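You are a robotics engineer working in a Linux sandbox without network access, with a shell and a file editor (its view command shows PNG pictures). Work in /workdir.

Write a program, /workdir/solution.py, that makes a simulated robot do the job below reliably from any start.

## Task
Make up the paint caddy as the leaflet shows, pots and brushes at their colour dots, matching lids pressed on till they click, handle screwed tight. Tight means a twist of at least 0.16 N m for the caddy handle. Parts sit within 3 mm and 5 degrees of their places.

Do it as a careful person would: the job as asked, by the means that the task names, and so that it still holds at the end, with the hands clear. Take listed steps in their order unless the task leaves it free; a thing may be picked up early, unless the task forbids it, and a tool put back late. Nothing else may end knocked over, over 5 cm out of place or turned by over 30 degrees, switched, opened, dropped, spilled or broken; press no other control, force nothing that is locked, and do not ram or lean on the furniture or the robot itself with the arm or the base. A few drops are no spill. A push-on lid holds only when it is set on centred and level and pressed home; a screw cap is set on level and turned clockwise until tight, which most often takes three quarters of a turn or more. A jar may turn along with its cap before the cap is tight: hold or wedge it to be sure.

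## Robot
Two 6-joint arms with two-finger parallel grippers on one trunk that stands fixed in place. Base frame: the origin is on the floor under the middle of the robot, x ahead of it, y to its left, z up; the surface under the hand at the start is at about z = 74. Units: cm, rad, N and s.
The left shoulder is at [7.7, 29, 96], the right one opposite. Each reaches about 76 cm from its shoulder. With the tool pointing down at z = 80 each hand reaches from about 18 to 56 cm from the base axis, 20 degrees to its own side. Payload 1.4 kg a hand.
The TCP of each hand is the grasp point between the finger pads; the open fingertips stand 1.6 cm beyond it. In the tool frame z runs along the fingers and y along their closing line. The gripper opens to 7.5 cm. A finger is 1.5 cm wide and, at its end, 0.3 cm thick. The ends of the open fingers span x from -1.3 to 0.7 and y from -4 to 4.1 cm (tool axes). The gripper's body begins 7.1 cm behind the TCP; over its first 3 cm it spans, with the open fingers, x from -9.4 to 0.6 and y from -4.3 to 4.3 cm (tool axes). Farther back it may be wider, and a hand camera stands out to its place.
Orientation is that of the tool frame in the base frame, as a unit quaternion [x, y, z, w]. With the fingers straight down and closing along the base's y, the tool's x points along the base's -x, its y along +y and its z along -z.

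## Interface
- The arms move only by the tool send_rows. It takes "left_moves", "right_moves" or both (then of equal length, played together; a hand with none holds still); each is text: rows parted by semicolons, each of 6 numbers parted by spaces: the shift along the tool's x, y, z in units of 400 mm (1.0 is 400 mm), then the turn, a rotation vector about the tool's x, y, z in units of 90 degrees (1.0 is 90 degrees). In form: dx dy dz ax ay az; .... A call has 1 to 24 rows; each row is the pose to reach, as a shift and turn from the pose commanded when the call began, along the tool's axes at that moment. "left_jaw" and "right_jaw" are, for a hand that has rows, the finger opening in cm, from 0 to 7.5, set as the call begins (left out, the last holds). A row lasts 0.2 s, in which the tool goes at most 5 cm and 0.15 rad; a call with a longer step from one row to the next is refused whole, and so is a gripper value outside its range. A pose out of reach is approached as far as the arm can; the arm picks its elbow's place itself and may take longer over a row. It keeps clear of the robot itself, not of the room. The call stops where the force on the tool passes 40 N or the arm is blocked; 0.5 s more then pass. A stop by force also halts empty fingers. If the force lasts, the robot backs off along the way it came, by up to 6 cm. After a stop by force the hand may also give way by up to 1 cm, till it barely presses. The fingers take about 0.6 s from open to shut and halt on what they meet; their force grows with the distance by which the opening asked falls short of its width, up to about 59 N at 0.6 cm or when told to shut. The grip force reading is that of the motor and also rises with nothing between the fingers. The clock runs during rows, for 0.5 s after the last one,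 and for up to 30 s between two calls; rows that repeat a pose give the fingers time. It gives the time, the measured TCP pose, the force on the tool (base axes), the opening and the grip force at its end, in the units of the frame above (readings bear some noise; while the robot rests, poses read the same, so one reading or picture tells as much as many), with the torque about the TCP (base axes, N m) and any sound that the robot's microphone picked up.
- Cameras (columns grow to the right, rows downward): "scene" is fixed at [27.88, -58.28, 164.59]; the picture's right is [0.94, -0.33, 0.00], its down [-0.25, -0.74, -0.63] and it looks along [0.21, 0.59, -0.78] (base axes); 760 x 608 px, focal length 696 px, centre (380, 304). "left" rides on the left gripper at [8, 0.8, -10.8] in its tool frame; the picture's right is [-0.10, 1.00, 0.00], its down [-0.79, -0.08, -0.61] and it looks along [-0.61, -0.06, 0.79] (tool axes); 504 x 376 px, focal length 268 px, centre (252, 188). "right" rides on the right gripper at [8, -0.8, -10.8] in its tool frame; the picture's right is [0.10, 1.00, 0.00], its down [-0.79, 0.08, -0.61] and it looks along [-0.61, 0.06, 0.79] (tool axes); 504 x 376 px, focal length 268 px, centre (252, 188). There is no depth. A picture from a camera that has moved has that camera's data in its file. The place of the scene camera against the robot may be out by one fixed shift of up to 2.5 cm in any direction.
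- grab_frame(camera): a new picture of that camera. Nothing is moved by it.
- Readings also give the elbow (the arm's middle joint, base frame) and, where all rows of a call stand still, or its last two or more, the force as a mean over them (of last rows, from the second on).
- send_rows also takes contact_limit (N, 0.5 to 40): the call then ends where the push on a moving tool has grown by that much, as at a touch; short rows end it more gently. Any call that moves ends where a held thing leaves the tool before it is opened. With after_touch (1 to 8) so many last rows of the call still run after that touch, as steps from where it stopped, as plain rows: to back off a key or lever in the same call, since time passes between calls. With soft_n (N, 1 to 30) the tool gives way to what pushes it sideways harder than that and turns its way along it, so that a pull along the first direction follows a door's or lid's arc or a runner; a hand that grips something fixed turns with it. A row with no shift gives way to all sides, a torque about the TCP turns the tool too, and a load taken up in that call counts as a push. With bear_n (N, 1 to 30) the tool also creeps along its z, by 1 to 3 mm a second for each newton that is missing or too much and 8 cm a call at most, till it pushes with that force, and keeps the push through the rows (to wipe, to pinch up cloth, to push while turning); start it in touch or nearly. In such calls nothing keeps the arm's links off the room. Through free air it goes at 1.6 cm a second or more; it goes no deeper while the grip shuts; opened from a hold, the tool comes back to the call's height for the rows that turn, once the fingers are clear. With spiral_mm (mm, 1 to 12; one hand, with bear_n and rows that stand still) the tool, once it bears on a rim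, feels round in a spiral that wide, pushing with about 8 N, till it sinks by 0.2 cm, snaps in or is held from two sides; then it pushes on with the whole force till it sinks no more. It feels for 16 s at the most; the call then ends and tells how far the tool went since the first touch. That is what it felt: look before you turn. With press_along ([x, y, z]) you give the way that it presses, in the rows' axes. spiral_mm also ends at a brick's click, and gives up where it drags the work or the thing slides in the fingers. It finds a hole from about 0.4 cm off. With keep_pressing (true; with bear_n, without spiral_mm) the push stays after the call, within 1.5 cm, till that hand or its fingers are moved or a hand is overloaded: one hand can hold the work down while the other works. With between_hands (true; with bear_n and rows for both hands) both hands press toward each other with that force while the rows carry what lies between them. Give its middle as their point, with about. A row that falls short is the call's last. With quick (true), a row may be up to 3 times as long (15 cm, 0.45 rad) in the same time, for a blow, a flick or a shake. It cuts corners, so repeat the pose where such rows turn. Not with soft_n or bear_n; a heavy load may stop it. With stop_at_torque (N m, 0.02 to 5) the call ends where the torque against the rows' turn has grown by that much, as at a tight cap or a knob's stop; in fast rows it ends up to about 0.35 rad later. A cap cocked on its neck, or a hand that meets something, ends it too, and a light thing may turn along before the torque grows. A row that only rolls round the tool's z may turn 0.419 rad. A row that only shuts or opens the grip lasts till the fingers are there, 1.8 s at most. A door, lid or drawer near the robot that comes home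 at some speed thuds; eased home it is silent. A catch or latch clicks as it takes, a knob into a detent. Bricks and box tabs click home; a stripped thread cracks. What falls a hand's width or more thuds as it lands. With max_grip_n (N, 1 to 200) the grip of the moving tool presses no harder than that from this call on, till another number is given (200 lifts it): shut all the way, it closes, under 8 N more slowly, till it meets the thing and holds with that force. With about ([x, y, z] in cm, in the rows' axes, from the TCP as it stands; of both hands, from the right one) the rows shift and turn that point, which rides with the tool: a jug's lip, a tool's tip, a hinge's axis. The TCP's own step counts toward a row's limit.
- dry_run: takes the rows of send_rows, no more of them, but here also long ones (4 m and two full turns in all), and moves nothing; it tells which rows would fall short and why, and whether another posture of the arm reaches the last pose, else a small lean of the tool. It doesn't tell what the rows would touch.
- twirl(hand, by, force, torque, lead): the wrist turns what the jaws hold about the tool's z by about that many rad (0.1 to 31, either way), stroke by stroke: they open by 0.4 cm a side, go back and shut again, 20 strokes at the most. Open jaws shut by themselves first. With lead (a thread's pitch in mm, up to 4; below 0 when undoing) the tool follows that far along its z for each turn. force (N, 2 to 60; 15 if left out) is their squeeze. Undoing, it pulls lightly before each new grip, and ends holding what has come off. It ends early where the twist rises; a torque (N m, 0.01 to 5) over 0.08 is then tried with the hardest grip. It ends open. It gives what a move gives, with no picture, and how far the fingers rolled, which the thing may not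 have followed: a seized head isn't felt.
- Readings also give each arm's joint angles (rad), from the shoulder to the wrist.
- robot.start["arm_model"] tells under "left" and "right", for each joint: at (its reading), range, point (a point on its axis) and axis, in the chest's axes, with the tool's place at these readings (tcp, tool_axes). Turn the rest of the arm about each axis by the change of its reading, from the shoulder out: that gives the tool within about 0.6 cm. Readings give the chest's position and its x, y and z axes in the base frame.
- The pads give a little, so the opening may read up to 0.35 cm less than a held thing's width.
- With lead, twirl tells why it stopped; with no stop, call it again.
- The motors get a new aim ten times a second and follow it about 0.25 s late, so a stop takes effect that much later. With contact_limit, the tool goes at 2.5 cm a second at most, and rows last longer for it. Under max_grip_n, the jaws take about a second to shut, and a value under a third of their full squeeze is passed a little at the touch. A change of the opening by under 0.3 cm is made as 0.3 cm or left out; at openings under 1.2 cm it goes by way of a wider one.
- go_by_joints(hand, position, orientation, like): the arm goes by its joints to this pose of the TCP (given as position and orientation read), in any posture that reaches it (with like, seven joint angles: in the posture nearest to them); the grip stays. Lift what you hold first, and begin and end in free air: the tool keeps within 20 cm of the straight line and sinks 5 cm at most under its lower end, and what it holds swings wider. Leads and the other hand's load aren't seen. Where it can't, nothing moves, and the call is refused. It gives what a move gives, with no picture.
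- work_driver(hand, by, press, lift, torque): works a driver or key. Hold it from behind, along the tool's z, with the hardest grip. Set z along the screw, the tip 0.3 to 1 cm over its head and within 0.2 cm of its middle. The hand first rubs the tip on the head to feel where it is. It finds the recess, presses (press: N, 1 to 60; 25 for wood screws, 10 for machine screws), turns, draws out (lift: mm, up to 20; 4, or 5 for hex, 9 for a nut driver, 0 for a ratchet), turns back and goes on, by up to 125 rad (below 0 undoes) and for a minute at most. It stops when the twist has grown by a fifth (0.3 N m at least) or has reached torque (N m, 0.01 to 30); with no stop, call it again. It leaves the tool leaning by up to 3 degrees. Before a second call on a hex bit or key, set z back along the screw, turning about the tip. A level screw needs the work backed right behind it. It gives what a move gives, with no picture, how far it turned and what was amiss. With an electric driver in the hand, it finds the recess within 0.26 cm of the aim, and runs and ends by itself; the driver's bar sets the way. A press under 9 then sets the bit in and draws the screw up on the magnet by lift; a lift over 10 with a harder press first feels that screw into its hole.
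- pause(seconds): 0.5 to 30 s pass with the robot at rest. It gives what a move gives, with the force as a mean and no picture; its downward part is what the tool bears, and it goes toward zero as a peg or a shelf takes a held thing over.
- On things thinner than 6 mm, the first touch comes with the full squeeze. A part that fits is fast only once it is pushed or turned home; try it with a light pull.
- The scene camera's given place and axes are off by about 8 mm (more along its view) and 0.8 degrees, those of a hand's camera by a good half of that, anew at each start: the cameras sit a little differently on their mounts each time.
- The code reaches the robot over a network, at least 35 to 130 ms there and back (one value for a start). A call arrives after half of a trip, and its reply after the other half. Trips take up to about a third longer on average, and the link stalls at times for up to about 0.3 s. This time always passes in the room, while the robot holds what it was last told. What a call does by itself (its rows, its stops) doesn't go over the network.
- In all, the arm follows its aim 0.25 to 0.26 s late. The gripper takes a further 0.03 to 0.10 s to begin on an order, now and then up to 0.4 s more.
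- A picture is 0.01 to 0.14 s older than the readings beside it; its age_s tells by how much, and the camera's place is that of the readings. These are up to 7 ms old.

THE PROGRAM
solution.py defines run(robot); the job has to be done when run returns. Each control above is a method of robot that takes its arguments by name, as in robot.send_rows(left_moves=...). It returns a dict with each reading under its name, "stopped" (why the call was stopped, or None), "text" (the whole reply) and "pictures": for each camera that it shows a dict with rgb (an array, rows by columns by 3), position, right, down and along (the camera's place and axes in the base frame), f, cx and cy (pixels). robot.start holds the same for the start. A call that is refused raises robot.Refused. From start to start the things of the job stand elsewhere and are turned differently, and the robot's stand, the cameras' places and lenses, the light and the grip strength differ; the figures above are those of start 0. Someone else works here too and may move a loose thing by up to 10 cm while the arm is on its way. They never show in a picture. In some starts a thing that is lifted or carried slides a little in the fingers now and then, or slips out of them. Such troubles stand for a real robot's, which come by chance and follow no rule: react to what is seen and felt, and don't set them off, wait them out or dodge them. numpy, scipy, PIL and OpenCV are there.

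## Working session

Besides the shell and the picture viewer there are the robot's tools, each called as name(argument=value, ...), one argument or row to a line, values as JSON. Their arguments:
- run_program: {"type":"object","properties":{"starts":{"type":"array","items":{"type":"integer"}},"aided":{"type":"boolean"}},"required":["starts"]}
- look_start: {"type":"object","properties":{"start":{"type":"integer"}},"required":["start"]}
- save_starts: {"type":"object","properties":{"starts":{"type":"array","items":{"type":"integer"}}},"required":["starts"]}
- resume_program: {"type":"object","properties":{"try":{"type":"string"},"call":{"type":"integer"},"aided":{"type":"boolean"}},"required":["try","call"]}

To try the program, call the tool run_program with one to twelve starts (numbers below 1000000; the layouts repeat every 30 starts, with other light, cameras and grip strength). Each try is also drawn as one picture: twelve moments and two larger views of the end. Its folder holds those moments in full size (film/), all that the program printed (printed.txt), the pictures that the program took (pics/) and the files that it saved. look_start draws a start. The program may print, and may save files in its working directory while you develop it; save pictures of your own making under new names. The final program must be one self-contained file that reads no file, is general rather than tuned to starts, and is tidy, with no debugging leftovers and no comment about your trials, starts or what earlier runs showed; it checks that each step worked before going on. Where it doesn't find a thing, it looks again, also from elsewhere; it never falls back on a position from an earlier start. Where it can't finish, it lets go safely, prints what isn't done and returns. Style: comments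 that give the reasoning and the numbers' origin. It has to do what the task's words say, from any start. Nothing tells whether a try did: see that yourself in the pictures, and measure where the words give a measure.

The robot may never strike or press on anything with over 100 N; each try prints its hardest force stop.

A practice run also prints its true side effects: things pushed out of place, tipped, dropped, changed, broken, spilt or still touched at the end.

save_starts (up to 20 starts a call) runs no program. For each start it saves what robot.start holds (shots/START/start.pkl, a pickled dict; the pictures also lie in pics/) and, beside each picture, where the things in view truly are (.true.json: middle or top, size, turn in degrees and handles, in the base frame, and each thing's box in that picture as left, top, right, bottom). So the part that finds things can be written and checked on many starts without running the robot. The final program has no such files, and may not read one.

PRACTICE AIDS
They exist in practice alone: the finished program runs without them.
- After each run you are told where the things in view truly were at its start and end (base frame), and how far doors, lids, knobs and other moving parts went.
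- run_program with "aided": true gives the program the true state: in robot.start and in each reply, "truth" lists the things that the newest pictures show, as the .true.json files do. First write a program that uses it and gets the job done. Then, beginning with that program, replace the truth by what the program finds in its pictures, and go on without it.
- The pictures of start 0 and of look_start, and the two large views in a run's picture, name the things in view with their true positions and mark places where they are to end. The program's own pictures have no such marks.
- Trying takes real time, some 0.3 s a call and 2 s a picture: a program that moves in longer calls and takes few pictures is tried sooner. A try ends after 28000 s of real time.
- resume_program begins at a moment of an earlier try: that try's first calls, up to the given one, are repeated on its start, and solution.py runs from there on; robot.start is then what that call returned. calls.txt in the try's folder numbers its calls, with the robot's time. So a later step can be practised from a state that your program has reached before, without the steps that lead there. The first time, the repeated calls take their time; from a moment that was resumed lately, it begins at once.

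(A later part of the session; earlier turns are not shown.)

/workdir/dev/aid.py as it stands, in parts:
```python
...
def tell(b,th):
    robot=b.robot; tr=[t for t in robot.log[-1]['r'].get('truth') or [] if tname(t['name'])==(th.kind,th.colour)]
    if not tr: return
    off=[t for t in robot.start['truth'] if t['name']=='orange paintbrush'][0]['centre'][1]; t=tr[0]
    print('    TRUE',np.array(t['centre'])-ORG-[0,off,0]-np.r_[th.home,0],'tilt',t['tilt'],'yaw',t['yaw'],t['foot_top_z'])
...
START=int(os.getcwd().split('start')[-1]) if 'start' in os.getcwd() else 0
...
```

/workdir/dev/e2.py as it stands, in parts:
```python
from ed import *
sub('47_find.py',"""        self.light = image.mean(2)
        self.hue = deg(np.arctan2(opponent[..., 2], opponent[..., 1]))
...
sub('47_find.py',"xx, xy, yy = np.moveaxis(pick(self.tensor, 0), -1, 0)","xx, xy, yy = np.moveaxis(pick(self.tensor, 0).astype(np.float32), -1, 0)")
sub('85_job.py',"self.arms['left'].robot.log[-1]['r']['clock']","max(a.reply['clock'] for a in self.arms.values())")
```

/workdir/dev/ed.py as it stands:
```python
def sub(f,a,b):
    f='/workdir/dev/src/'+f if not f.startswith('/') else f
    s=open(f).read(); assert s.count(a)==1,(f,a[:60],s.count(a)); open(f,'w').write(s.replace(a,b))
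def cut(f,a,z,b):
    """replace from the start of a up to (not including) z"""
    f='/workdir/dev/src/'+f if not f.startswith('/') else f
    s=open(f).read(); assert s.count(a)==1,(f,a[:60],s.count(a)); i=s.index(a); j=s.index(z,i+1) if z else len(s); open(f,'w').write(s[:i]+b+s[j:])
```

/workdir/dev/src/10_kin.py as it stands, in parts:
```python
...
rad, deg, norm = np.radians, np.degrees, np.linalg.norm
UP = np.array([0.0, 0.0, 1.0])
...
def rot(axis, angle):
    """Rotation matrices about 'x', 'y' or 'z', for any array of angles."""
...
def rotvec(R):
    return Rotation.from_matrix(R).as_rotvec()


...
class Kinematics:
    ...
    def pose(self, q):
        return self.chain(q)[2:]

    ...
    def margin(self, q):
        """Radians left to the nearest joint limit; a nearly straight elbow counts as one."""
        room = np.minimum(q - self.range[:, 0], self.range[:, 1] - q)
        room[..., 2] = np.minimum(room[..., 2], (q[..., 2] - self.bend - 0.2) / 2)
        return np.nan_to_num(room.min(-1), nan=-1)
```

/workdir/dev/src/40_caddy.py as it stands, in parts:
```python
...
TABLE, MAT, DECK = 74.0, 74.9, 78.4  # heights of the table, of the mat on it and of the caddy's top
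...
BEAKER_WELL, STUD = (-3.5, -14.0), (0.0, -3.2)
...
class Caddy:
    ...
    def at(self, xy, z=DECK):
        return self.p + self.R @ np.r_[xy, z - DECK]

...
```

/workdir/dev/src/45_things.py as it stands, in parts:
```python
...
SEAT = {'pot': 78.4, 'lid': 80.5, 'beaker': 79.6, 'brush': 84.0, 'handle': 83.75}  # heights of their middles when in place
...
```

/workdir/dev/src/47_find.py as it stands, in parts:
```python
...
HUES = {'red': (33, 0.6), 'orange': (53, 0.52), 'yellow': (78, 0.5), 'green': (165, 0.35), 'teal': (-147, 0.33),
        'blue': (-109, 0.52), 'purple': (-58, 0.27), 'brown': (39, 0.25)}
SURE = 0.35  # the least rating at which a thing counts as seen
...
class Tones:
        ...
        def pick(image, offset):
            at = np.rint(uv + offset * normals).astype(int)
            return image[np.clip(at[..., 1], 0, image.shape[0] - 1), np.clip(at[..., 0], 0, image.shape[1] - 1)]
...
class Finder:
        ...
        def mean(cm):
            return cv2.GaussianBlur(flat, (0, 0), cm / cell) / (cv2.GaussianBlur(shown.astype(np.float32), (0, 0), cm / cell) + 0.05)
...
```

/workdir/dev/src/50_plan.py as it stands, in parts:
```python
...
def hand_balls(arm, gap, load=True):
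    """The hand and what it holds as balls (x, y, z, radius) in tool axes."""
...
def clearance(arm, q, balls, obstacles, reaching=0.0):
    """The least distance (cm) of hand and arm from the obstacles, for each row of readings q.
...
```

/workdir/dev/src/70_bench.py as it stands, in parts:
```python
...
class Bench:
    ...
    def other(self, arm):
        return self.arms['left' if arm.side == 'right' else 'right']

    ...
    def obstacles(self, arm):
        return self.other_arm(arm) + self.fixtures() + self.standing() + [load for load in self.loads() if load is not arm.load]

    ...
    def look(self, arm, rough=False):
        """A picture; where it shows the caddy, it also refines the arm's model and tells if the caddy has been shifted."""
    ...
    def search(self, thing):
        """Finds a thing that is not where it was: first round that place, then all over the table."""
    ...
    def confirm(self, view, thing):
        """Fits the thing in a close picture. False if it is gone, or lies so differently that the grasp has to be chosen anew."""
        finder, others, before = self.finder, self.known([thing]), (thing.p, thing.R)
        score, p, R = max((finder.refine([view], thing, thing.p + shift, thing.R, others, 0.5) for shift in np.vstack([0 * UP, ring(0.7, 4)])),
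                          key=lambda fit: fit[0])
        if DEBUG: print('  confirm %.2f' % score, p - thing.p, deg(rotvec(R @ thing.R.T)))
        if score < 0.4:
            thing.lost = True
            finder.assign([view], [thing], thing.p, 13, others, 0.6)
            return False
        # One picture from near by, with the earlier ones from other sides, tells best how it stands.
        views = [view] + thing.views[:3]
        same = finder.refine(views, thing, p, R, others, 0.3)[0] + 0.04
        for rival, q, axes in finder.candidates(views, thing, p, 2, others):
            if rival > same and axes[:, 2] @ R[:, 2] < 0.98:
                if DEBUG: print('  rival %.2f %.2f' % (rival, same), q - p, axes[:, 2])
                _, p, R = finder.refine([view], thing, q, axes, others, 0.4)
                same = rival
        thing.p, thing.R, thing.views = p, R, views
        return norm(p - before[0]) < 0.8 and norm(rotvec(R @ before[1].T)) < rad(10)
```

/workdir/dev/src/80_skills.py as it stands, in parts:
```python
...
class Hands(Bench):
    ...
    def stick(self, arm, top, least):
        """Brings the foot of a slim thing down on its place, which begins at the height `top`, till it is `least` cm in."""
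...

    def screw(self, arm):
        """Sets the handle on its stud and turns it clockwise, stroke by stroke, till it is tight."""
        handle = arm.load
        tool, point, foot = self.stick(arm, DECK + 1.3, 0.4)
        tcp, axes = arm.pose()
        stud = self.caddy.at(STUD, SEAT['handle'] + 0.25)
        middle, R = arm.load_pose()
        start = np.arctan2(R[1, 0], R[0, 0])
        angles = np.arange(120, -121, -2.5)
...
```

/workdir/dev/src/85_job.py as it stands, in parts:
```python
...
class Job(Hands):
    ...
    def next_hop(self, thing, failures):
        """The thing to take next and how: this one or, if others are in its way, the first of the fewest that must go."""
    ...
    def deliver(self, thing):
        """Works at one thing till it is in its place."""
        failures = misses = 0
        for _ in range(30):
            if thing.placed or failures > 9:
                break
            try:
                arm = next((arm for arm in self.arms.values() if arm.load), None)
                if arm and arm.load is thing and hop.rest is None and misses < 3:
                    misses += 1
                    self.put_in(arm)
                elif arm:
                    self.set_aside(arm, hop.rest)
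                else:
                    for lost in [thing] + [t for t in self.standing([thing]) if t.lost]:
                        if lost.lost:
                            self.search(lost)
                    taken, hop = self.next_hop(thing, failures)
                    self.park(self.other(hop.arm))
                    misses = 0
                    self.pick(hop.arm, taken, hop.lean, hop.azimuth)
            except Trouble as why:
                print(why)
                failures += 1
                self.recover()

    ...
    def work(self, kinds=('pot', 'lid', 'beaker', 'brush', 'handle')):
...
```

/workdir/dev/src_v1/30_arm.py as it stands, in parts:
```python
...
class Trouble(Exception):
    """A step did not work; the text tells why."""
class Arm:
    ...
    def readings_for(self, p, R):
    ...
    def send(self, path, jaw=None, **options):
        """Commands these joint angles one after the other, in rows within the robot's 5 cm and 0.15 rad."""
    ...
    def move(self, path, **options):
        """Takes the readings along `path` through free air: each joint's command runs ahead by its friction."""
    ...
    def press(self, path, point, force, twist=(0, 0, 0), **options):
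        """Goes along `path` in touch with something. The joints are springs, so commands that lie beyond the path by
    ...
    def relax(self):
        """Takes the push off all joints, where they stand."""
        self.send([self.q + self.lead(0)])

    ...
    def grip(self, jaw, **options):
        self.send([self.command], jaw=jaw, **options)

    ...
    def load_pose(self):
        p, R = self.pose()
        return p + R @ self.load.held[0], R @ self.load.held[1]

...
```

View /workdir/v/m.png

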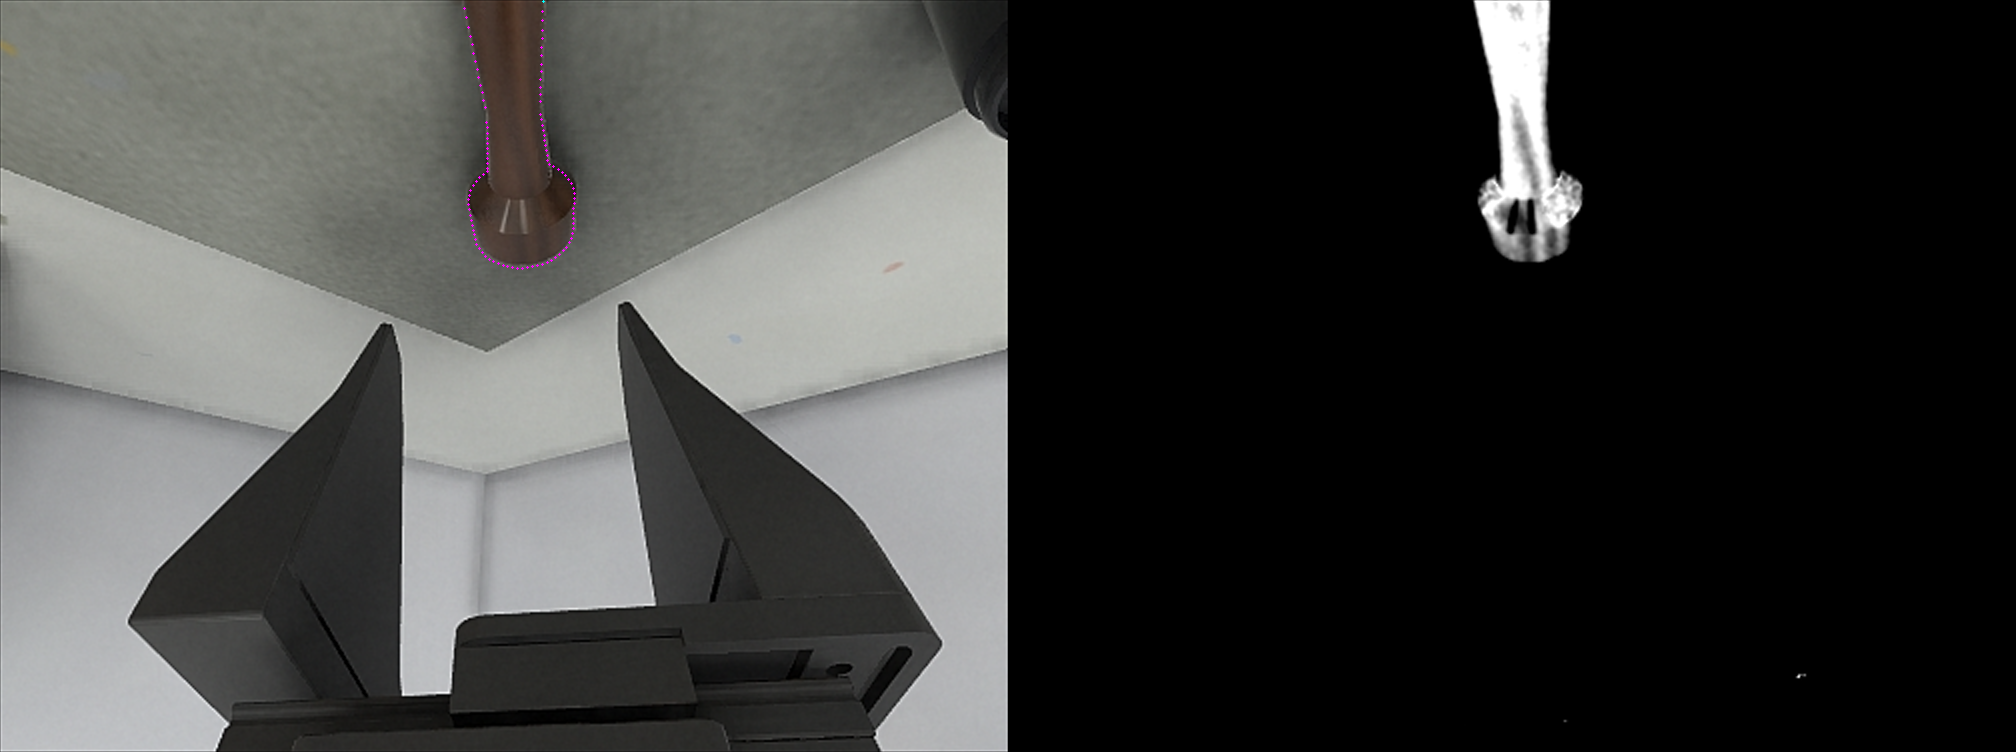

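```bash
cd /workdir/dev; grep -v found /workdir/runs/017_start100/out.txt | cut -c1-170 | head -24; grep -n "TRUE" /workdir/runs/017_start100/out.txt | cut -c1-120 | tail -n 24; python - <<'EOF'
import re,collections,numpy as np
rows=collections.defaultdict(list)
for l in open('/workdir/runs/017_start100/out.txt'):
    m=re.search(r'turn (\S+) (\S+) \[(.*?)\] \[(.*?)\] \[(.*?)\] lag (\S+)',l)
    if m: rows[float(m[2])].append((float(m[5].split(',')[2]),float(m[6])))
for a in sorted(rows,reverse=True): print(a,' '.join('%.2f'%x[0] for x in rows[a]))
for a in sorted(rows,reverse=True): print(a,' '.join('%4.1f'%x[1] for x in rows[a]))
EOF
```

```text
dots [0 1 2 3 4 5] [15.63 17.69 17.   12.7  10.75 14.15]
dots [0 1 2] [13.95  3.05  2.47]
brown handle plan 5.7 left 70 110 True
  [v24 c83]  confirm 0.69 [-0.05  0.1  -0.15] [-1.12  0.33  0.22]
  at [ 0.01 -0.02  0.2 ] gap 3.06 43.1
  [v25 c93]  held 117 119 [ 0.09 -0.05 -0.15] [ 0.3 -0.8 -0.6]
  [v26 c97]  held 112 116 [ 0.08 -0.   -0.14] [-0.   2.1  0.3]
  [v27 c101]  [v28 c104]  watched 2 128 133 [-0.49 -0.02 -0.55] [-0.84 -1.36  0.57] [array([ 11.,  25., -12.]), array([  4.,  27., -12.])] mid [-0.64  0.06  7.45]
  over [-0.08 -0.04  0.37] [ 0.09 -0.32  0.29]
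  in [-0.22 -0.06 -0.49] [-0. -1.  3.]
  in [-0.21 -0.13 -0.87] [ 1. -1.  4.]
  range [ 37.5 -75. ]
  turn 15.0 -15.0 [-0.16 -0.02 -1.05] [-9.  1.  5.] [0.04, -0.06, 0.11] lag 0.3 3.08 
  turn 30.0 -30.0 [-0.24  0.11 -1.15] [-8.  1.  5.] [0.11, -0.02, 0.12] lag 0.6 3.1 
  turn 45.0 -45.0 [-0.31  0.28 -1.29] [-7. -0.  5.] [0.02, -0.01, 0.13] lag 1.1 3.1 
  turn 60.0 -60.0 [-0.51  0.26 -1.43] [-8. -4.  2.] [0.0, 0.04, 0.13] lag 1.1 3.1 
  [v29 c118]  turn 75.0 22.5 [ 0.25 -0.39 -0.94] [ 4. -3. -0.] [-0.11, 0.02, 0.17] lag 0.3 3.04 
  turn 90.0 7.5 [ 0.26 -0.28 -0.87] [ 4. -4.  3.] [-0.07, 0.14, 0.15] lag 0.2 3.04 
  turn 105.0 -7.5 [ 0.11 -0.16 -0.94] [-4. -0.  3.] [-0.11, -0.08, 0.15] lag 0.5 3.04 
  turn 120.0 -22.5 [ 0.02 -0.02 -1.02] [-7. -0.  4.] [-0.05, -0.09, 0.11] lag 0.4 3.04 
  turn 135.0 -37.5 [-0.1   0.09 -1.16] [-7. -1.  5.] [0.0, 0.01, 0.13] lag 0.7 3.04 
  turn 150.0 -52.5 [-0.27  0.14 -1.3 ] [-6. -3.  3.] [-0.02, 0.11, 0.11] lag 1.1 3.04 
  turn 157.5 -60.0 [-0.41  0.08 -1.4 ] [-8. -2.  3.] [0.0, 0.06, 0.09] lag 1.0 3.06 
  [v30 c135]  turn 172.5 22.5 [ 0.21 -0.37 -0.99] [ 6. -4.  0.] [-0.01, 0.1, 0.13] lag 0.1 3.08 
22.5 0.17 0.13 0.16 0.15 0.13 0.14 0.14 0.11 0.13 0.11 0.12 0.09 0.14 0.13 0.14 0.30 0.23 0.26 0.25 0.15 0.32 0.19 0.46 0.43
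7.5 0.15 0.12 0.10 0.14 0.13 0.13 0.12 0.17 0.15 0.14 0.14 0.14 0.13 0.17 0.16 0.34 0.25 0.26 0.23 0.26 0.29 0.24 0.28 0.32
-7.5 0.15 0.13 0.13 0.15 0.14 0.15 0.12 0.14 0.12 0.12 0.13 0.12 0.11 0.12 0.10 0.16 0.27 0.37 0.27 0.34 0.25 0.33 0.41
-15.0 0.11
-22.5 0.11 0.14 0.11 0.15 0.18 0.14 0.17 0.15 0.19 0.13 0.12 0.14 0.13 0.13 0.15 0.24 0.28 0.23 0.22 0.20 0.23 0.23 0.29
-30.0 0.12
-37.5 0.13 0.13 0.12 0.11 0.13 0.13 0.12 0.11 0.14 0.15 0.11 0.14 0.10 0.09 0.13 0.20 0.25 0.21 0.21 0.21 0.20 0.15 0.27
-45.0 0.13
-52.5 0.11 0.13 0.12 0.16 0.15 0.10 0.16 0.10 0.14 0.12 0.12 0.12 0.12 0.12 0.12 0.24 0.19 0.17 0.23 0.16 0.15 0.18 0.20
-60.0 0.13 0.09 0.10 0.10 0.07 0.08 0.11 0.11 0.11 0.10 0.08 0.12 0.10 0.12 0.08 0.15 0.15 0.14 0.19 0.22 0.11 0.19 0.14 0.20
22.5  0.3  0.1  0.1  0.3  0.4  0.4  0.5  0.4  0.6  0.4  0.4  0.5  0.2  0.3  0.2  0.6  1.2  1.1  0.6  0.5  1.3  0.5  1.7  1.6
7.5  0.2  0.5  0.2  0.4  0.5  0.4  0.4  0.4  0.7  0.4  0.3  0.4  0.5  0.5  0.6  1.2  1.1  1.0  1.1  1.0  1.2  1.0  1.3  1.0
-7.5  0.5  0.7  0.5  0.6  0.6  0.7  0.5  0.4  0.5  0.3  0.5  0.3  0.6  0.3  0.7  0.8  1.2  1.6  1.4  1.6  1.2  1.6  1.6
-15.0  0.3
-22.5  0.4  0.4  0.6  0.4  0.6  0.6  0.7  0.8  0.5  0.6  0.6  0.7  0.4  0.4  0.7  1.1  1.1  0.9  0.9  1.1  1.0  0.9  1.3
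-30.0  0.6
-37.5  0.7  1.0  0.8  0.9  0.8  0.9  0.8  0.7  0.7  0.8  0.7  0.8  0.7  0.7  0.6  1.0  1.1  1.2  0.9  0.9  1.2  1.0  1.2
-45.0  1.1
-52.5  1.1  1.1  1.1  1.1  0.8  1.0  0.7  1.0  0.8  0.6  0.6  0.8  0.9  0.9  1.1  0.6  0.6  0.8  0.6  0.6  0.4  0.6  0.8
-60.0  1.1  1.0  1.0  1.0  0.9  0.8  1.0  0.6  0.8  1.1  0.9  0.8  0.7  1.0  1.0  1.0  0.1  0.4  0.2  0.5  0.4  0.4  0.3  0.6
```

```bash
cd /workdir/dev; cat > e3.py <<'EOF'
from ed import *
sub('47_find.py',"'brown': (39, 0.25)","'brown': (41, 0.18)")
cut('80_skills.py',"    def screw(self, arm):",None,'''    def stroke(self, arm):
        """The readings, 2.5 degrees apart, at which the hand goes round the handle clockwise, and which of them it is at."""
        handle = arm.load
        R = arm.load_pose()[1]
        angles = np.arange(120, -121, -2.5)
        R = rot('z', np.arctan2(R[1, 0], R[0, 0]) + rad(angles)) @ handle.held[1].T
        q = arm.readings_for(self.caddy.at(STUD, SEAT['handle'] + 0.25) - R @ handle.held[0], R)
        free = (arm.kin.margin(q) > 0.08) & (clearance(arm, q, hand_balls(arm, 4.6, False), self.obstacles(arm)) > 0.8)
        stretches, now = ndimage.label(free | (angles == 0))[0], len(angles) // 2
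        stretch = np.flatnonzero((stretches == stretches[now]) & (np.abs(angles) <= 65))
        if DEBUG: print('  range', angles[stretch[[0, -1]]])
        if len(stretch) < 12:
            raise Trouble('there is no room to turn the handle')
        return q[stretch], now - stretch[0]

    def screw(self, arm):
        """Sets the handle on its stud and turns it clockwise, stroke by stroke, till it is tight."""
        handle = arm.load
        _, point, foot = self.stick(arm, DECK + 1.3, 0.4)
        q, now = self.stroke(arm)

        def twists(rows, push):
            arm.heard = ''
            arm.press(rows, point, -push * UP)
            if 'heard' in arm.heard: print([l for l in arm.heard.split('\\n') if 'heard' in l])
            return arm.reply[arm.side + '_moment'][2]

        def regrip(to, squeeze):
            arm.relax()
            arm.grip(4.6)
            arm.move(np.vstack([q[to:now][::-3], q[to]]))
            arm.grip(0, max_grip_n=squeeze)
            arm.send([arm.command] * 2)
        arm.grip(0, max_grip_n=12)
        means, turned = [], 0
        while turned < 2600:
            rows = q[now + 2::2]
            got = [twists(part, 3 if turned < 360 else 1) for part in np.array_split(rows, 4) if len(part)]
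            turned, now = turned + 5 * len(rows), now + 2 * len(rows)
            print('  turn', turned, got, foot(), arm.gap)
            means.append(np.mean(got or 0))
            if len(means) > 4 and means[-1] > np.median(means[1:-1]) + 0.06:
                break
            regrip(0, 12)
            now = 0
        for squeeze in SQUEEZE:
            self.look(self.other(arm)); tell(self, handle)
            regrip(len(q) // 4, squeeze)
            print('  squeeze', squeeze, arm.reply[arm.side + '_gripper_force'], arm.reply[arm.side + '_moment'])
            got = []
            for now in range(len(q) // 4 + 1, min(len(q) // 4 + 17, len(q))):
                m = twists(q[now:now + 1], 1)
                got.append((m, deg(rotvec(arm.pose()[1] @ arm.pose(q[now])[1].T)[2])))
            print('   m', *['%5.2f' % g[0] for g in got]); print('   l', *['%5.1f' % g[1] for g in got])
        self.look(self.other(arm)); tell(self, handle)
SQUEEZE = (12, 18, 25, 35, 45, 60)
''')
sub('70_bench.py',"        if score < 0.4:","        if score < 0.3:")
sub('85_job.py',"                    self.pick(hop.arm, taken, hop.lean, hop.azimuth)","                    failures += 0.4 * (not self.pick(hop.arm, taken, hop.lean, hop.azimuth))")
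sub('85_job.py',"self.next_hop(thing, failures)\n                    self.park","self.next_hop(thing, int(failures))\n                    self.park")
EOF
python e3.py; cat > expG.py <<'EOF'
DEBUG=1
def main(b):
    k=START-100
    if k in (1,2): b.work(('handle',))
    elif k<8: b.work(('beaker','brush'))
    else: b.work(('pot','lid'))
EOF
./build.sh aid.py expG.py
```

```text
1952 ../solution.py
```

run_program(
  starts=[101,102,103,104,105,108,109],
  aided=true,
)

```text
start 101: the program ran to its end; ended at 669 s after 434 calls; force stops 0; side effects: none; picture: runs/018_start101/film.png
truly, at the start (base frame, cm): white paint pot middle [54.7, 28.0, 77.0], turned -90.0 degrees; yellow paint pot middle [48.2, 21.7, 77.0], turned -127.0 degrees; red paint pot middle [46.0, 41.7, 77.0], turned -13.0 degrees; blue paint pot middle [54.7, 20.0, 77.0], turned -90.0 degrees; green paint pot middle [31.7, 34.9, 76.1], turned 165.0 degrees; black paint pot middle [52.6, 38.5, 77.0], turned 70.0 degrees; orange paintbrush middle [61.2, -26.0, 83.3], turned -90.0 degrees; purple paintbrush middle [61.2, -22.0, 83.3], turned -90.0 degrees; teal paintbrush middle [61.2, -30.0, 83.3], turned -90.0 degrees; rinse beaker middle [67.1, -30.3, 78.2], turned 64.0 degrees; white pot lid middle [46.7, -30.0, 75.4], turned -90.0 degrees; yellow pot lid middle [54.2, -22.0, 75.4], turned -90.0 degrees; red pot lid middle [35.6, -31.9, 74.5], turned 43.0 degrees; blue pot lid middle [54.6, -40.5, 75.4], turned -30.0 degrees; green pot lid middle [37.6, -2.9, 74.5], turned -36.0 degrees; black pot lid middle [54.3, -29.2, 75.4], turned -149.0 degrees
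truly, at the end (base frame, cm): white paint pot middle [53.2, 27.2, 77.0], turned -75.0 degrees; yellow paint pot middle [48.2, 21.7, 77.0], turned -127.0 degrees; red paint pot middle [46.0, 41.7, 77.0], turned -13.0 degrees; blue paint pot middle [54.7, 20.0, 77.0], turned -90.0 degrees; green paint pot middle [31.7, 34.9, 76.1], turned 165.0 degrees; black paint pot middle [52.6, 38.5, 77.0], turned 70.0 degrees; orange paintbrush middle [61.2, -26.0, 83.3], turned -90.0 degrees; purple paintbrush middle [61.2, -22.0, 83.3], turned -90.0 degrees; teal paintbrush middle [61.2, -30.0, 83.3], turned -90.0 degrees; rinse beaker middle [67.1, -30.3, 78.2], turned 64.0 degrees; white pot lid middle [46.7, -30.0, 75.4], turned -90.0 degrees; yellow pot lid middle [54.2, -22.0, 75.4], turned -90.0 degrees; red pot lid middle [35.6, -31.9, 74.5], turned 43.0 degrees; blue pot lid middle [54.6, -40.5, 75.4], turned -30.0 degrees; green pot lid middle [37.6, -2.9, 74.5], turned -36.0 degrees; black pot lid middle [54.3, -29.2, 75.4], turned -149.0 degrees

start 102: the program ran to its end; ended at 821 s after 513 calls; force stops 0; side effects: none; picture: runs/018_start102/film.png
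truly, at the start (base frame, cm): white paint pot middle [50.7, 40.5, 77.0], turned 176.0 degrees; yellow paint pot middle [40.9, 28.7, 76.1], turned 11.0 degrees; red paint pot middle [30.0, 47.2, 76.1], turned -122.0 degrees; blue paint pot middle [54.9, 32.7, 77.0], turned -163.0 degrees; green paint pot middle [32.6, 37.5, 76.1], turned -162.0 degrees; black paint pot middle [54.7, 51.0, 77.0], turned -90.0 degrees; orange paintbrush middle [61.2, -11.0, 83.3], turned -90.0 degrees; purple paintbrush middle [61.2, -7.0, 83.3], turned -90.0 degrees; teal paintbrush middle [61.2, -15.0, 83.3], turned -90.0 degrees; rinse beaker middle [70.5, -14.3, 78.2], turned 167.0 degrees; white pot lid middle [45.0, -11.8, 75.4], turned -173.0 degrees; yellow pot lid middle [51.8, -9.0, 75.4], turned 28.0 degrees; red pot lid middle [47.1, -26.5, 75.4], turned 50.0 degrees; blue pot lid middle [54.2, -23.0, 75.4], turned -90.0 degrees; green pot lid middle [30.8, 2.7, 74.5], turned 171.0 degrees; black pot lid middle [54.6, -17.0, 75.4], turned -130.0 degrees
truly, at the end (base frame, cm): white paint pot middle [50.7, 40.5, 77.0], turned 176.0 degrees; yellow paint pot middle [40.9, 28.7, 76.1], turned 11.0 degrees; red paint pot middle [30.0, 47.2, 76.1], turned -122.0 degrees; blue paint pot middle [54.9, 32.7, 77.0], turned -163.0 degrees; green paint pot middle [32.6, 37.5, 76.1], turned -162.0 degrees; black paint pot middle [54.7, 51.0, 77.0], turned -90.0 degrees; orange paintbrush middle [61.2, -11.0, 83.3], turned -90.0 degrees; purple paintbrush middle [61.2, -7.0, 83.3], turned -90.0 degrees; teal paintbrush middle [61.2, -15.0, 83.3], turned -90.0 degrees; rinse beaker middle [70.5, -14.3, 78.2], turned 167.0 degrees; red pot lid middle [47.1, -26.5, 75.4], turned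 50.0 degrees; blue pot lid middle [54.2, -23.0, 75.4], turned -90.0 degrees; green pot lid middle [30.8, 2.7, 74.5], turned 171.0 degrees; caddy handle middle [54.5, 15.4, 83.7], turned 129.0 degrees

start 103: the program ran to its end; ended at 251 s after 131 calls; force stops 0; side effects: caddy brush purple is still touched; picture: runs/018_start103/film.png
truly, at the start (base frame, cm): white paint pot middle [55.1, 36.2, 77.0], turned -177.0 degrees; yellow paint pot middle [46.7, 30.0, 77.0], turned -90.0 degrees; red paint pot middle [34.6, 34.0, 76.1], turned 62.0 degrees; blue paint pot middle [54.7, 30.0, 77.0], turned -90.0 degrees; green paint pot middle [49.3, 35.4, 77.0], turned -109.0 degrees; black paint pot middle [56.0, 49.5, 77.0], turned -84.0 degrees; orange paintbrush middle [61.2, -16.0, 83.3], turned -90.0 degrees; purple paintbrush middle [61.2, -12.0, 83.3], turned -90.0 degrees; teal paintbrush middle [61.2, -20.0, 83.3], turned -90.0 degrees; rinse beaker middle [67.0, -14.3, 78.2], turned -115.0 degrees; white pot lid middle [35.0, -9.1, 74.5], turned 113.0 degrees; yellow pot lid middle [54.2, -12.0, 75.4], turned -90.0 degrees; red pot lid middle [36.6, -21.9, 74.5], turned -146.0 degrees; blue pot lid middle [49.8, -35.3, 75.4], turned -12.0 degrees; green pot lid middle [45.3, -10.8, 75.4], turned 108.0 degrees; black pot lid middle [53.1, -21.0, 75.4], turned 57.0 degrees
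truly, at the end (base frame, cm): white paint pot middle [55.1, 36.2, 77.0], turned -177.0 degrees; yellow paint pot middle [46.7, 30.0, 77.0], turned -90.0 degrees; red paint pot middle [34.6, 34.0, 76.1], turned 62.0 degrees; black paint pot middle [56.0, 49.5, 77.0], turned -84.0 degrees; orange paintbrush middle [32.9, 5.7, 74.5], turned -90.0 degrees; purple paintbrush middle [61.3, -11.9, 89.3], turned -91.0 degrees; teal paintbrush middle [61.2, -20.0, 83.3], turned -90.0 degrees; rinse beaker middle [67.0, -14.3, 78.2], turned -115.0 degrees; white pot lid middle [35.0, -9.1, 74.5], turned 113.0 degrees; yellow pot lid middle [54.2, -12.0, 75.4], turned -90.0 degrees; red pot lid middle [36.6, -21.9, 74.5], turned -146.0 degrees; blue pot lid middle [49.8, -35.3, 75.4], turned -12.0 degrees; green pot lid middle [45.3, -10.8, 75.4], turned 108.0 degrees; black pot lid middle [53.1, -21.0, 75.4], turned 57.0 degrees; caddy handle middle [71.1, 36.3, 76.2], turned 3.0 degrees; paint caddy work board middle [59.7, 9.0, 75.9], turned -90.0 degrees

start 104: the program ran to its end; ended at 393 s after 219 calls; force stops 0; side effects: none; picture: runs/018_start104/film.png
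truly, at the start (base frame, cm): white paint pot middle [54.7, 38.0, 77.0], turned -90.0 degrees; yellow paint pot middle [38.7, 28.5, 75.8], turned 90.0 degrees; red paint pot middle [36.4, 47.3, 76.1], turned -149.0 degrees; blue paint pot middle [54.7, 30.0, 77.0], turned -90.0 degrees; green paint pot middle [25.0, 25.4, 76.1], turned -8.0 degrees; black paint pot middle [50.9, 45.1, 77.0], turned 115.0 degrees; orange paintbrush middle [61.2, -16.0, 83.3], turned -90.0 degrees; purple paintbrush middle [61.2, -12.0, 83.3], turned -90.0 degrees; teal paintbrush middle [61.2, -20.0, 83.3], turned -90.0 degrees; rinse beaker middle [67.5, -26.3, 78.2], turned -54.0 degrees; white pot lid middle [34.4, -12.9, 74.5], turned -11.0 degrees; yellow pot lid middle [54.2, -12.0, 75.4], turned -90.0 degrees; red pot lid middle [37.3, -27.5, 74.5], turned -116.0 degrees; blue pot lid middle [54.2, -28.0, 75.4], turned -90.0 degrees; green pot lid middle [46.7, -12.0, 75.4], turned -90.0 degrees; black pot lid middle [52.9, -19.3, 75.4], turned -28.0 degrees
truly, at the end (base frame, cm): white paint pot middle [54.7, 38.0, 77.0], turned -90.0 degrees; yellow paint pot middle [38.7, 28.5, 75.8], turned 90.0 degrees; red paint pot middle [36.4, 47.3, 76.1], turned -149.0 degrees; blue paint pot middle [54.7, 30.0, 77.0], turned -90.0 degrees; green paint pot middle [25.0, 25.4, 76.1], turned -8.0 degrees; black paint pot middle [50.9, 45.1, 77.0], turned 115.0 degrees; orange paintbrush middle [60.0, 2.4, 84.0], turned -49.0 degrees; purple paintbrush middle [60.0, -0.4, 84.0], turned -26.0 degrees; teal paintbrush middle [60.0, -3.2, 84.0], turned -15.0 degrees; rinse beaker middle [51.2, -0.7, 79.6], turned -58.0 degrees; white pot lid middle [34.4, -12.9, 74.5], turned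 -11.0 degrees; yellow pot lid middle [54.2, -12.0, 75.4], turned -90.0 degrees; red pot lid middle [37.3, -27.5, 74.5], turned -116.0 degrees; blue pot lid middle [54.2, -28.0, 75.4], turned -90.0 degrees; green pot lid middle [46.7, -12.0, 75.4], turned -90.0 degrees; black pot lid middle [52.9, -19.3, 75.4], turned -28.0 degrees

start 105: the program ran to its end; ended at 425 s after 232 calls; force stops 0; side effects: none; picture: runs/018_start105/film.png
truly, at the start (base frame, cm): white paint pot middle [52.4, 29.2, 77.0], turned -54.0 degrees; yellow paint pot middle [49.2, 19.1, 77.0], turned -120.0 degrees; red paint pot middle [29.8, 35.6, 76.1], turned 33.0 degrees; blue paint pot middle [54.7, 20.0, 77.0], turned -90.0 degrees; green paint pot middle [46.7, 28.0, 77.0], turned -90.0 degrees; black paint pot middle [52.2, 37.6, 77.0], turned -120.0 degrees; orange paintbrush middle [61.2, -26.0, 83.3], turned -90.0 degrees; purple paintbrush middle [61.2, -22.0, 83.3], turned -90.0 degrees; teal paintbrush middle [61.2, -30.0, 83.3], turned -90.0 degrees; rinse beaker middle [70.1, -35.2, 78.2], turned -10.0 degrees; white pot lid middle [46.7, -30.0, 75.4], turned -90.0 degrees; yellow pot lid middle [54.7, -19.4, 75.4], turned -49.0 degrees; red pot lid middle [35.4, -43.4, 74.5], turned -6.0 degrees; blue pot lid middle [55.6, -40.1, 75.4], turned -92.0 degrees; green pot lid middle [31.7, -23.6, 74.5], turned 43.0 degrees; black pot lid middle [54.2, -30.0, 75.4], turned -90.0 degrees
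truly, at the end (base frame, cm): white paint pot middle [52.4, 29.2, 77.0], turned -54.0 degrees; yellow paint pot middle [49.2, 19.1, 77.0], turned -120.0 degrees; red paint pot middle [29.8, 35.6, 76.1], turned 33.0 degrees; blue paint pot middle [54.7, 20.0, 77.0], turned -90.0 degrees; green paint pot middle [46.7, 28.0, 77.0], turned -90.0 degrees; black paint pot middle [52.2, 37.6, 77.0], turned -120.0 degrees; orange paintbrush middle [60.0, -7.6, 84.0], turned -51.0 degrees; purple paintbrush middle [60.0, -10.4, 84.0], turned -22.0 degrees; teal paintbrush middle [60.0, -13.2, 84.0], turned -11.0 degrees; rinse beaker middle [51.1, -10.7, 79.6], turned -7.0 degrees; white pot lid middle [46.7, -30.0, 75.4], turned -90.0 degrees; yellow pot lid middle [54.7, -19.4, 75.4], turned -49.0 degrees; red pot lid middle [35.4, -43.4, 74.5], turned -6.0 degrees; blue pot lid middle [55.6, -40.1, 75.4], turned -92.0 degrees; green pot lid middle [31.7, -23.6, 74.5], turned 43.0 degrees; black pot lid middle [54.2, -30.0, 75.4], turned -90.0 degrees

start 108: the program ran to its end; ended at 690 s after 414 calls; force stops 0; side effects: none; picture: runs/018_start108/film.png
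truly, at the start (base frame, cm): white paint pot middle [55.5, 39.7, 77.0], turned -50.0 degrees; yellow paint pot middle [36.7, 20.1, 76.1], turned 81.0 degrees; red paint pot middle [32.9, 42.2, 76.1], turned -130.0 degrees; blue paint pot middle [52.4, 32.1, 77.0], turned -126.0 degrees; green paint pot middle [45.5, 37.1, 77.0], turned -17.0 degrees; black paint pot middle [53.2, 46.3, 77.0], turned -32.0 degrees; orange paintbrush middle [61.2, -16.0, 83.3], turned -90.0 degrees; purple paintbrush middle [61.2, -12.0, 83.3], turned -90.0 degrees; teal paintbrush middle [61.2, -20.0, 83.3], turned -90.0 degrees; rinse beaker middle [66.3, -26.9, 78.2], turned 177.0 degrees; white pot lid middle [47.5, -18.0, 75.4], turned -11.0 degrees; yellow pot lid middle [54.9, -9.2, 75.4], turned -71.0 degrees; red pot lid middle [32.9, -28.7, 74.5], turned -92.0 degrees; blue pot lid middle [54.5, -30.9, 75.4], turned -58.0 degrees; green pot lid middle [32.3, -14.4, 74.5], turned 22.0 degrees; black pot lid middle [54.2, -20.0, 75.4], turned -90.0 degrees
truly, at the end (base frame, cm): white paint pot middle [58.8, 19.8, 78.4], turned -98.0 degrees; yellow paint pot middle [58.8, 13.3, 78.4], turned 77.0 degrees; red paint pot middle [58.8, 7.1, 78.4], turned 146.0 degrees; blue paint pot middle [50.6, 19.8, 78.4], turned -144.0 degrees; green paint pot middle [50.4, 13.4, 78.4], turned -50.0 degrees; black paint pot middle [50.5, 6.9, 78.4], turned -73.0 degrees; orange paintbrush middle [61.2, -16.0, 83.3], turned -90.0 degrees; purple paintbrush middle [61.2, -12.0, 83.3], turned -90.0 degrees; teal paintbrush middle [61.2, -20.0, 83.3], turned -90.0 degrees; rinse beaker middle [66.3, -26.9, 78.2], turned 177.0 degrees; white pot lid middle [58.8, 19.8, 80.5], turned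 33.0 degrees; yellow pot lid middle [58.8, 13.3, 80.5], turned -86.0 degrees; red pot lid middle [58.8, 7.1, 80.5], turned -46.0 degrees; blue pot lid middle [50.6, 19.8, 80.5], turned -9.0 degrees; green pot lid middle [50.4, 13.4, 80.5], turned 58.0 degrees; black pot lid middle [50.5, 6.9, 80.5], turned -50.0 degrees

start 109: the program ran to its end; ended at 859 s after 512 calls; force stops 0; side effects: none; picture: runs/018_start109/film.png
truly, at the start (base frame, cm): white paint pot middle [54.7, 38.0, 77.0], turned -90.0 degrees; yellow paint pot middle [46.7, 30.0, 77.0], turned -90.0 degrees; red paint pot middle [50.5, 52.2, 77.0], turned -95.0 degrees; blue paint pot middle [54.1, 29.0, 77.0], turned 69.0 degrees; green paint pot middle [46.8, 40.3, 77.0], turned 129.0 degrees; black paint pot middle [54.7, 46.0, 77.0], turned -90.0 degrees; orange paintbrush middle [61.2, -16.0, 83.3], turned -90.0 degrees; purple paintbrush middle [61.2, -12.0, 83.3], turned -90.0 degrees; teal paintbrush middle [61.2, -20.0, 83.3], turned -90.0 degrees; rinse beaker middle [64.2, -25.9, 78.2], turned -25.0 degrees; white pot lid middle [30.4, -12.8, 74.5], turned -49.0 degrees; yellow pot lid middle [55.8, -12.6, 75.4], turned -92.0 degrees; red pot lid middle [38.8, -23.0, 74.5], turned -174.0 degrees; blue pot lid middle [54.7, -30.4, 75.4], turned 55.0 degrees; green pot lid middle [28.4, -2.0, 74.5], turned -60.0 degrees; black pot lid middle [54.4, -21.4, 75.4], turned -40.0 degrees
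truly, at the end (base frame, cm): white paint pot middle [58.9, 19.9, 78.4], turned -77.0 degrees; yellow paint pot middle [58.8, 13.4, 78.4], turned -105.0 degrees; red paint pot middle [58.9, 7.0, 78.4], turned -150.0 degrees; blue paint pot middle [50.4, 19.7, 78.4], turned 58.0 degrees; green paint pot middle [50.4, 13.5, 78.4], turned 96.0 degrees; black paint pot middle [50.4, 7.1, 78.4], turned -146.0 degrees; orange paintbrush middle [61.2, -16.0, 83.3], turned -90.0 degrees; purple paintbrush middle [61.2, -12.0, 83.3], turned -90.0 degrees; teal paintbrush middle [61.2, -20.0, 83.3], turned -90.0 degrees; rinse beaker middle [64.2, -25.9, 78.2], turned -25.0 degrees; white pot lid middle [58.9, 19.9, 80.5], turned 9.0 degrees; yellow pot lid middle [58.8, 13.4, 80.5], turned -84.0 degrees; red pot lid middle [58.9, 7.0, 80.5], turned -155.0 degrees; blue pot lid middle [50.4, 19.7, 80.5], turned 99.0 degrees; green pot lid middle [50.4, 13.5, 80.5], turned -36.0 degrees; black pot lid middle [50.4, 7.1, 80.5], turned 12.0 degrees
```

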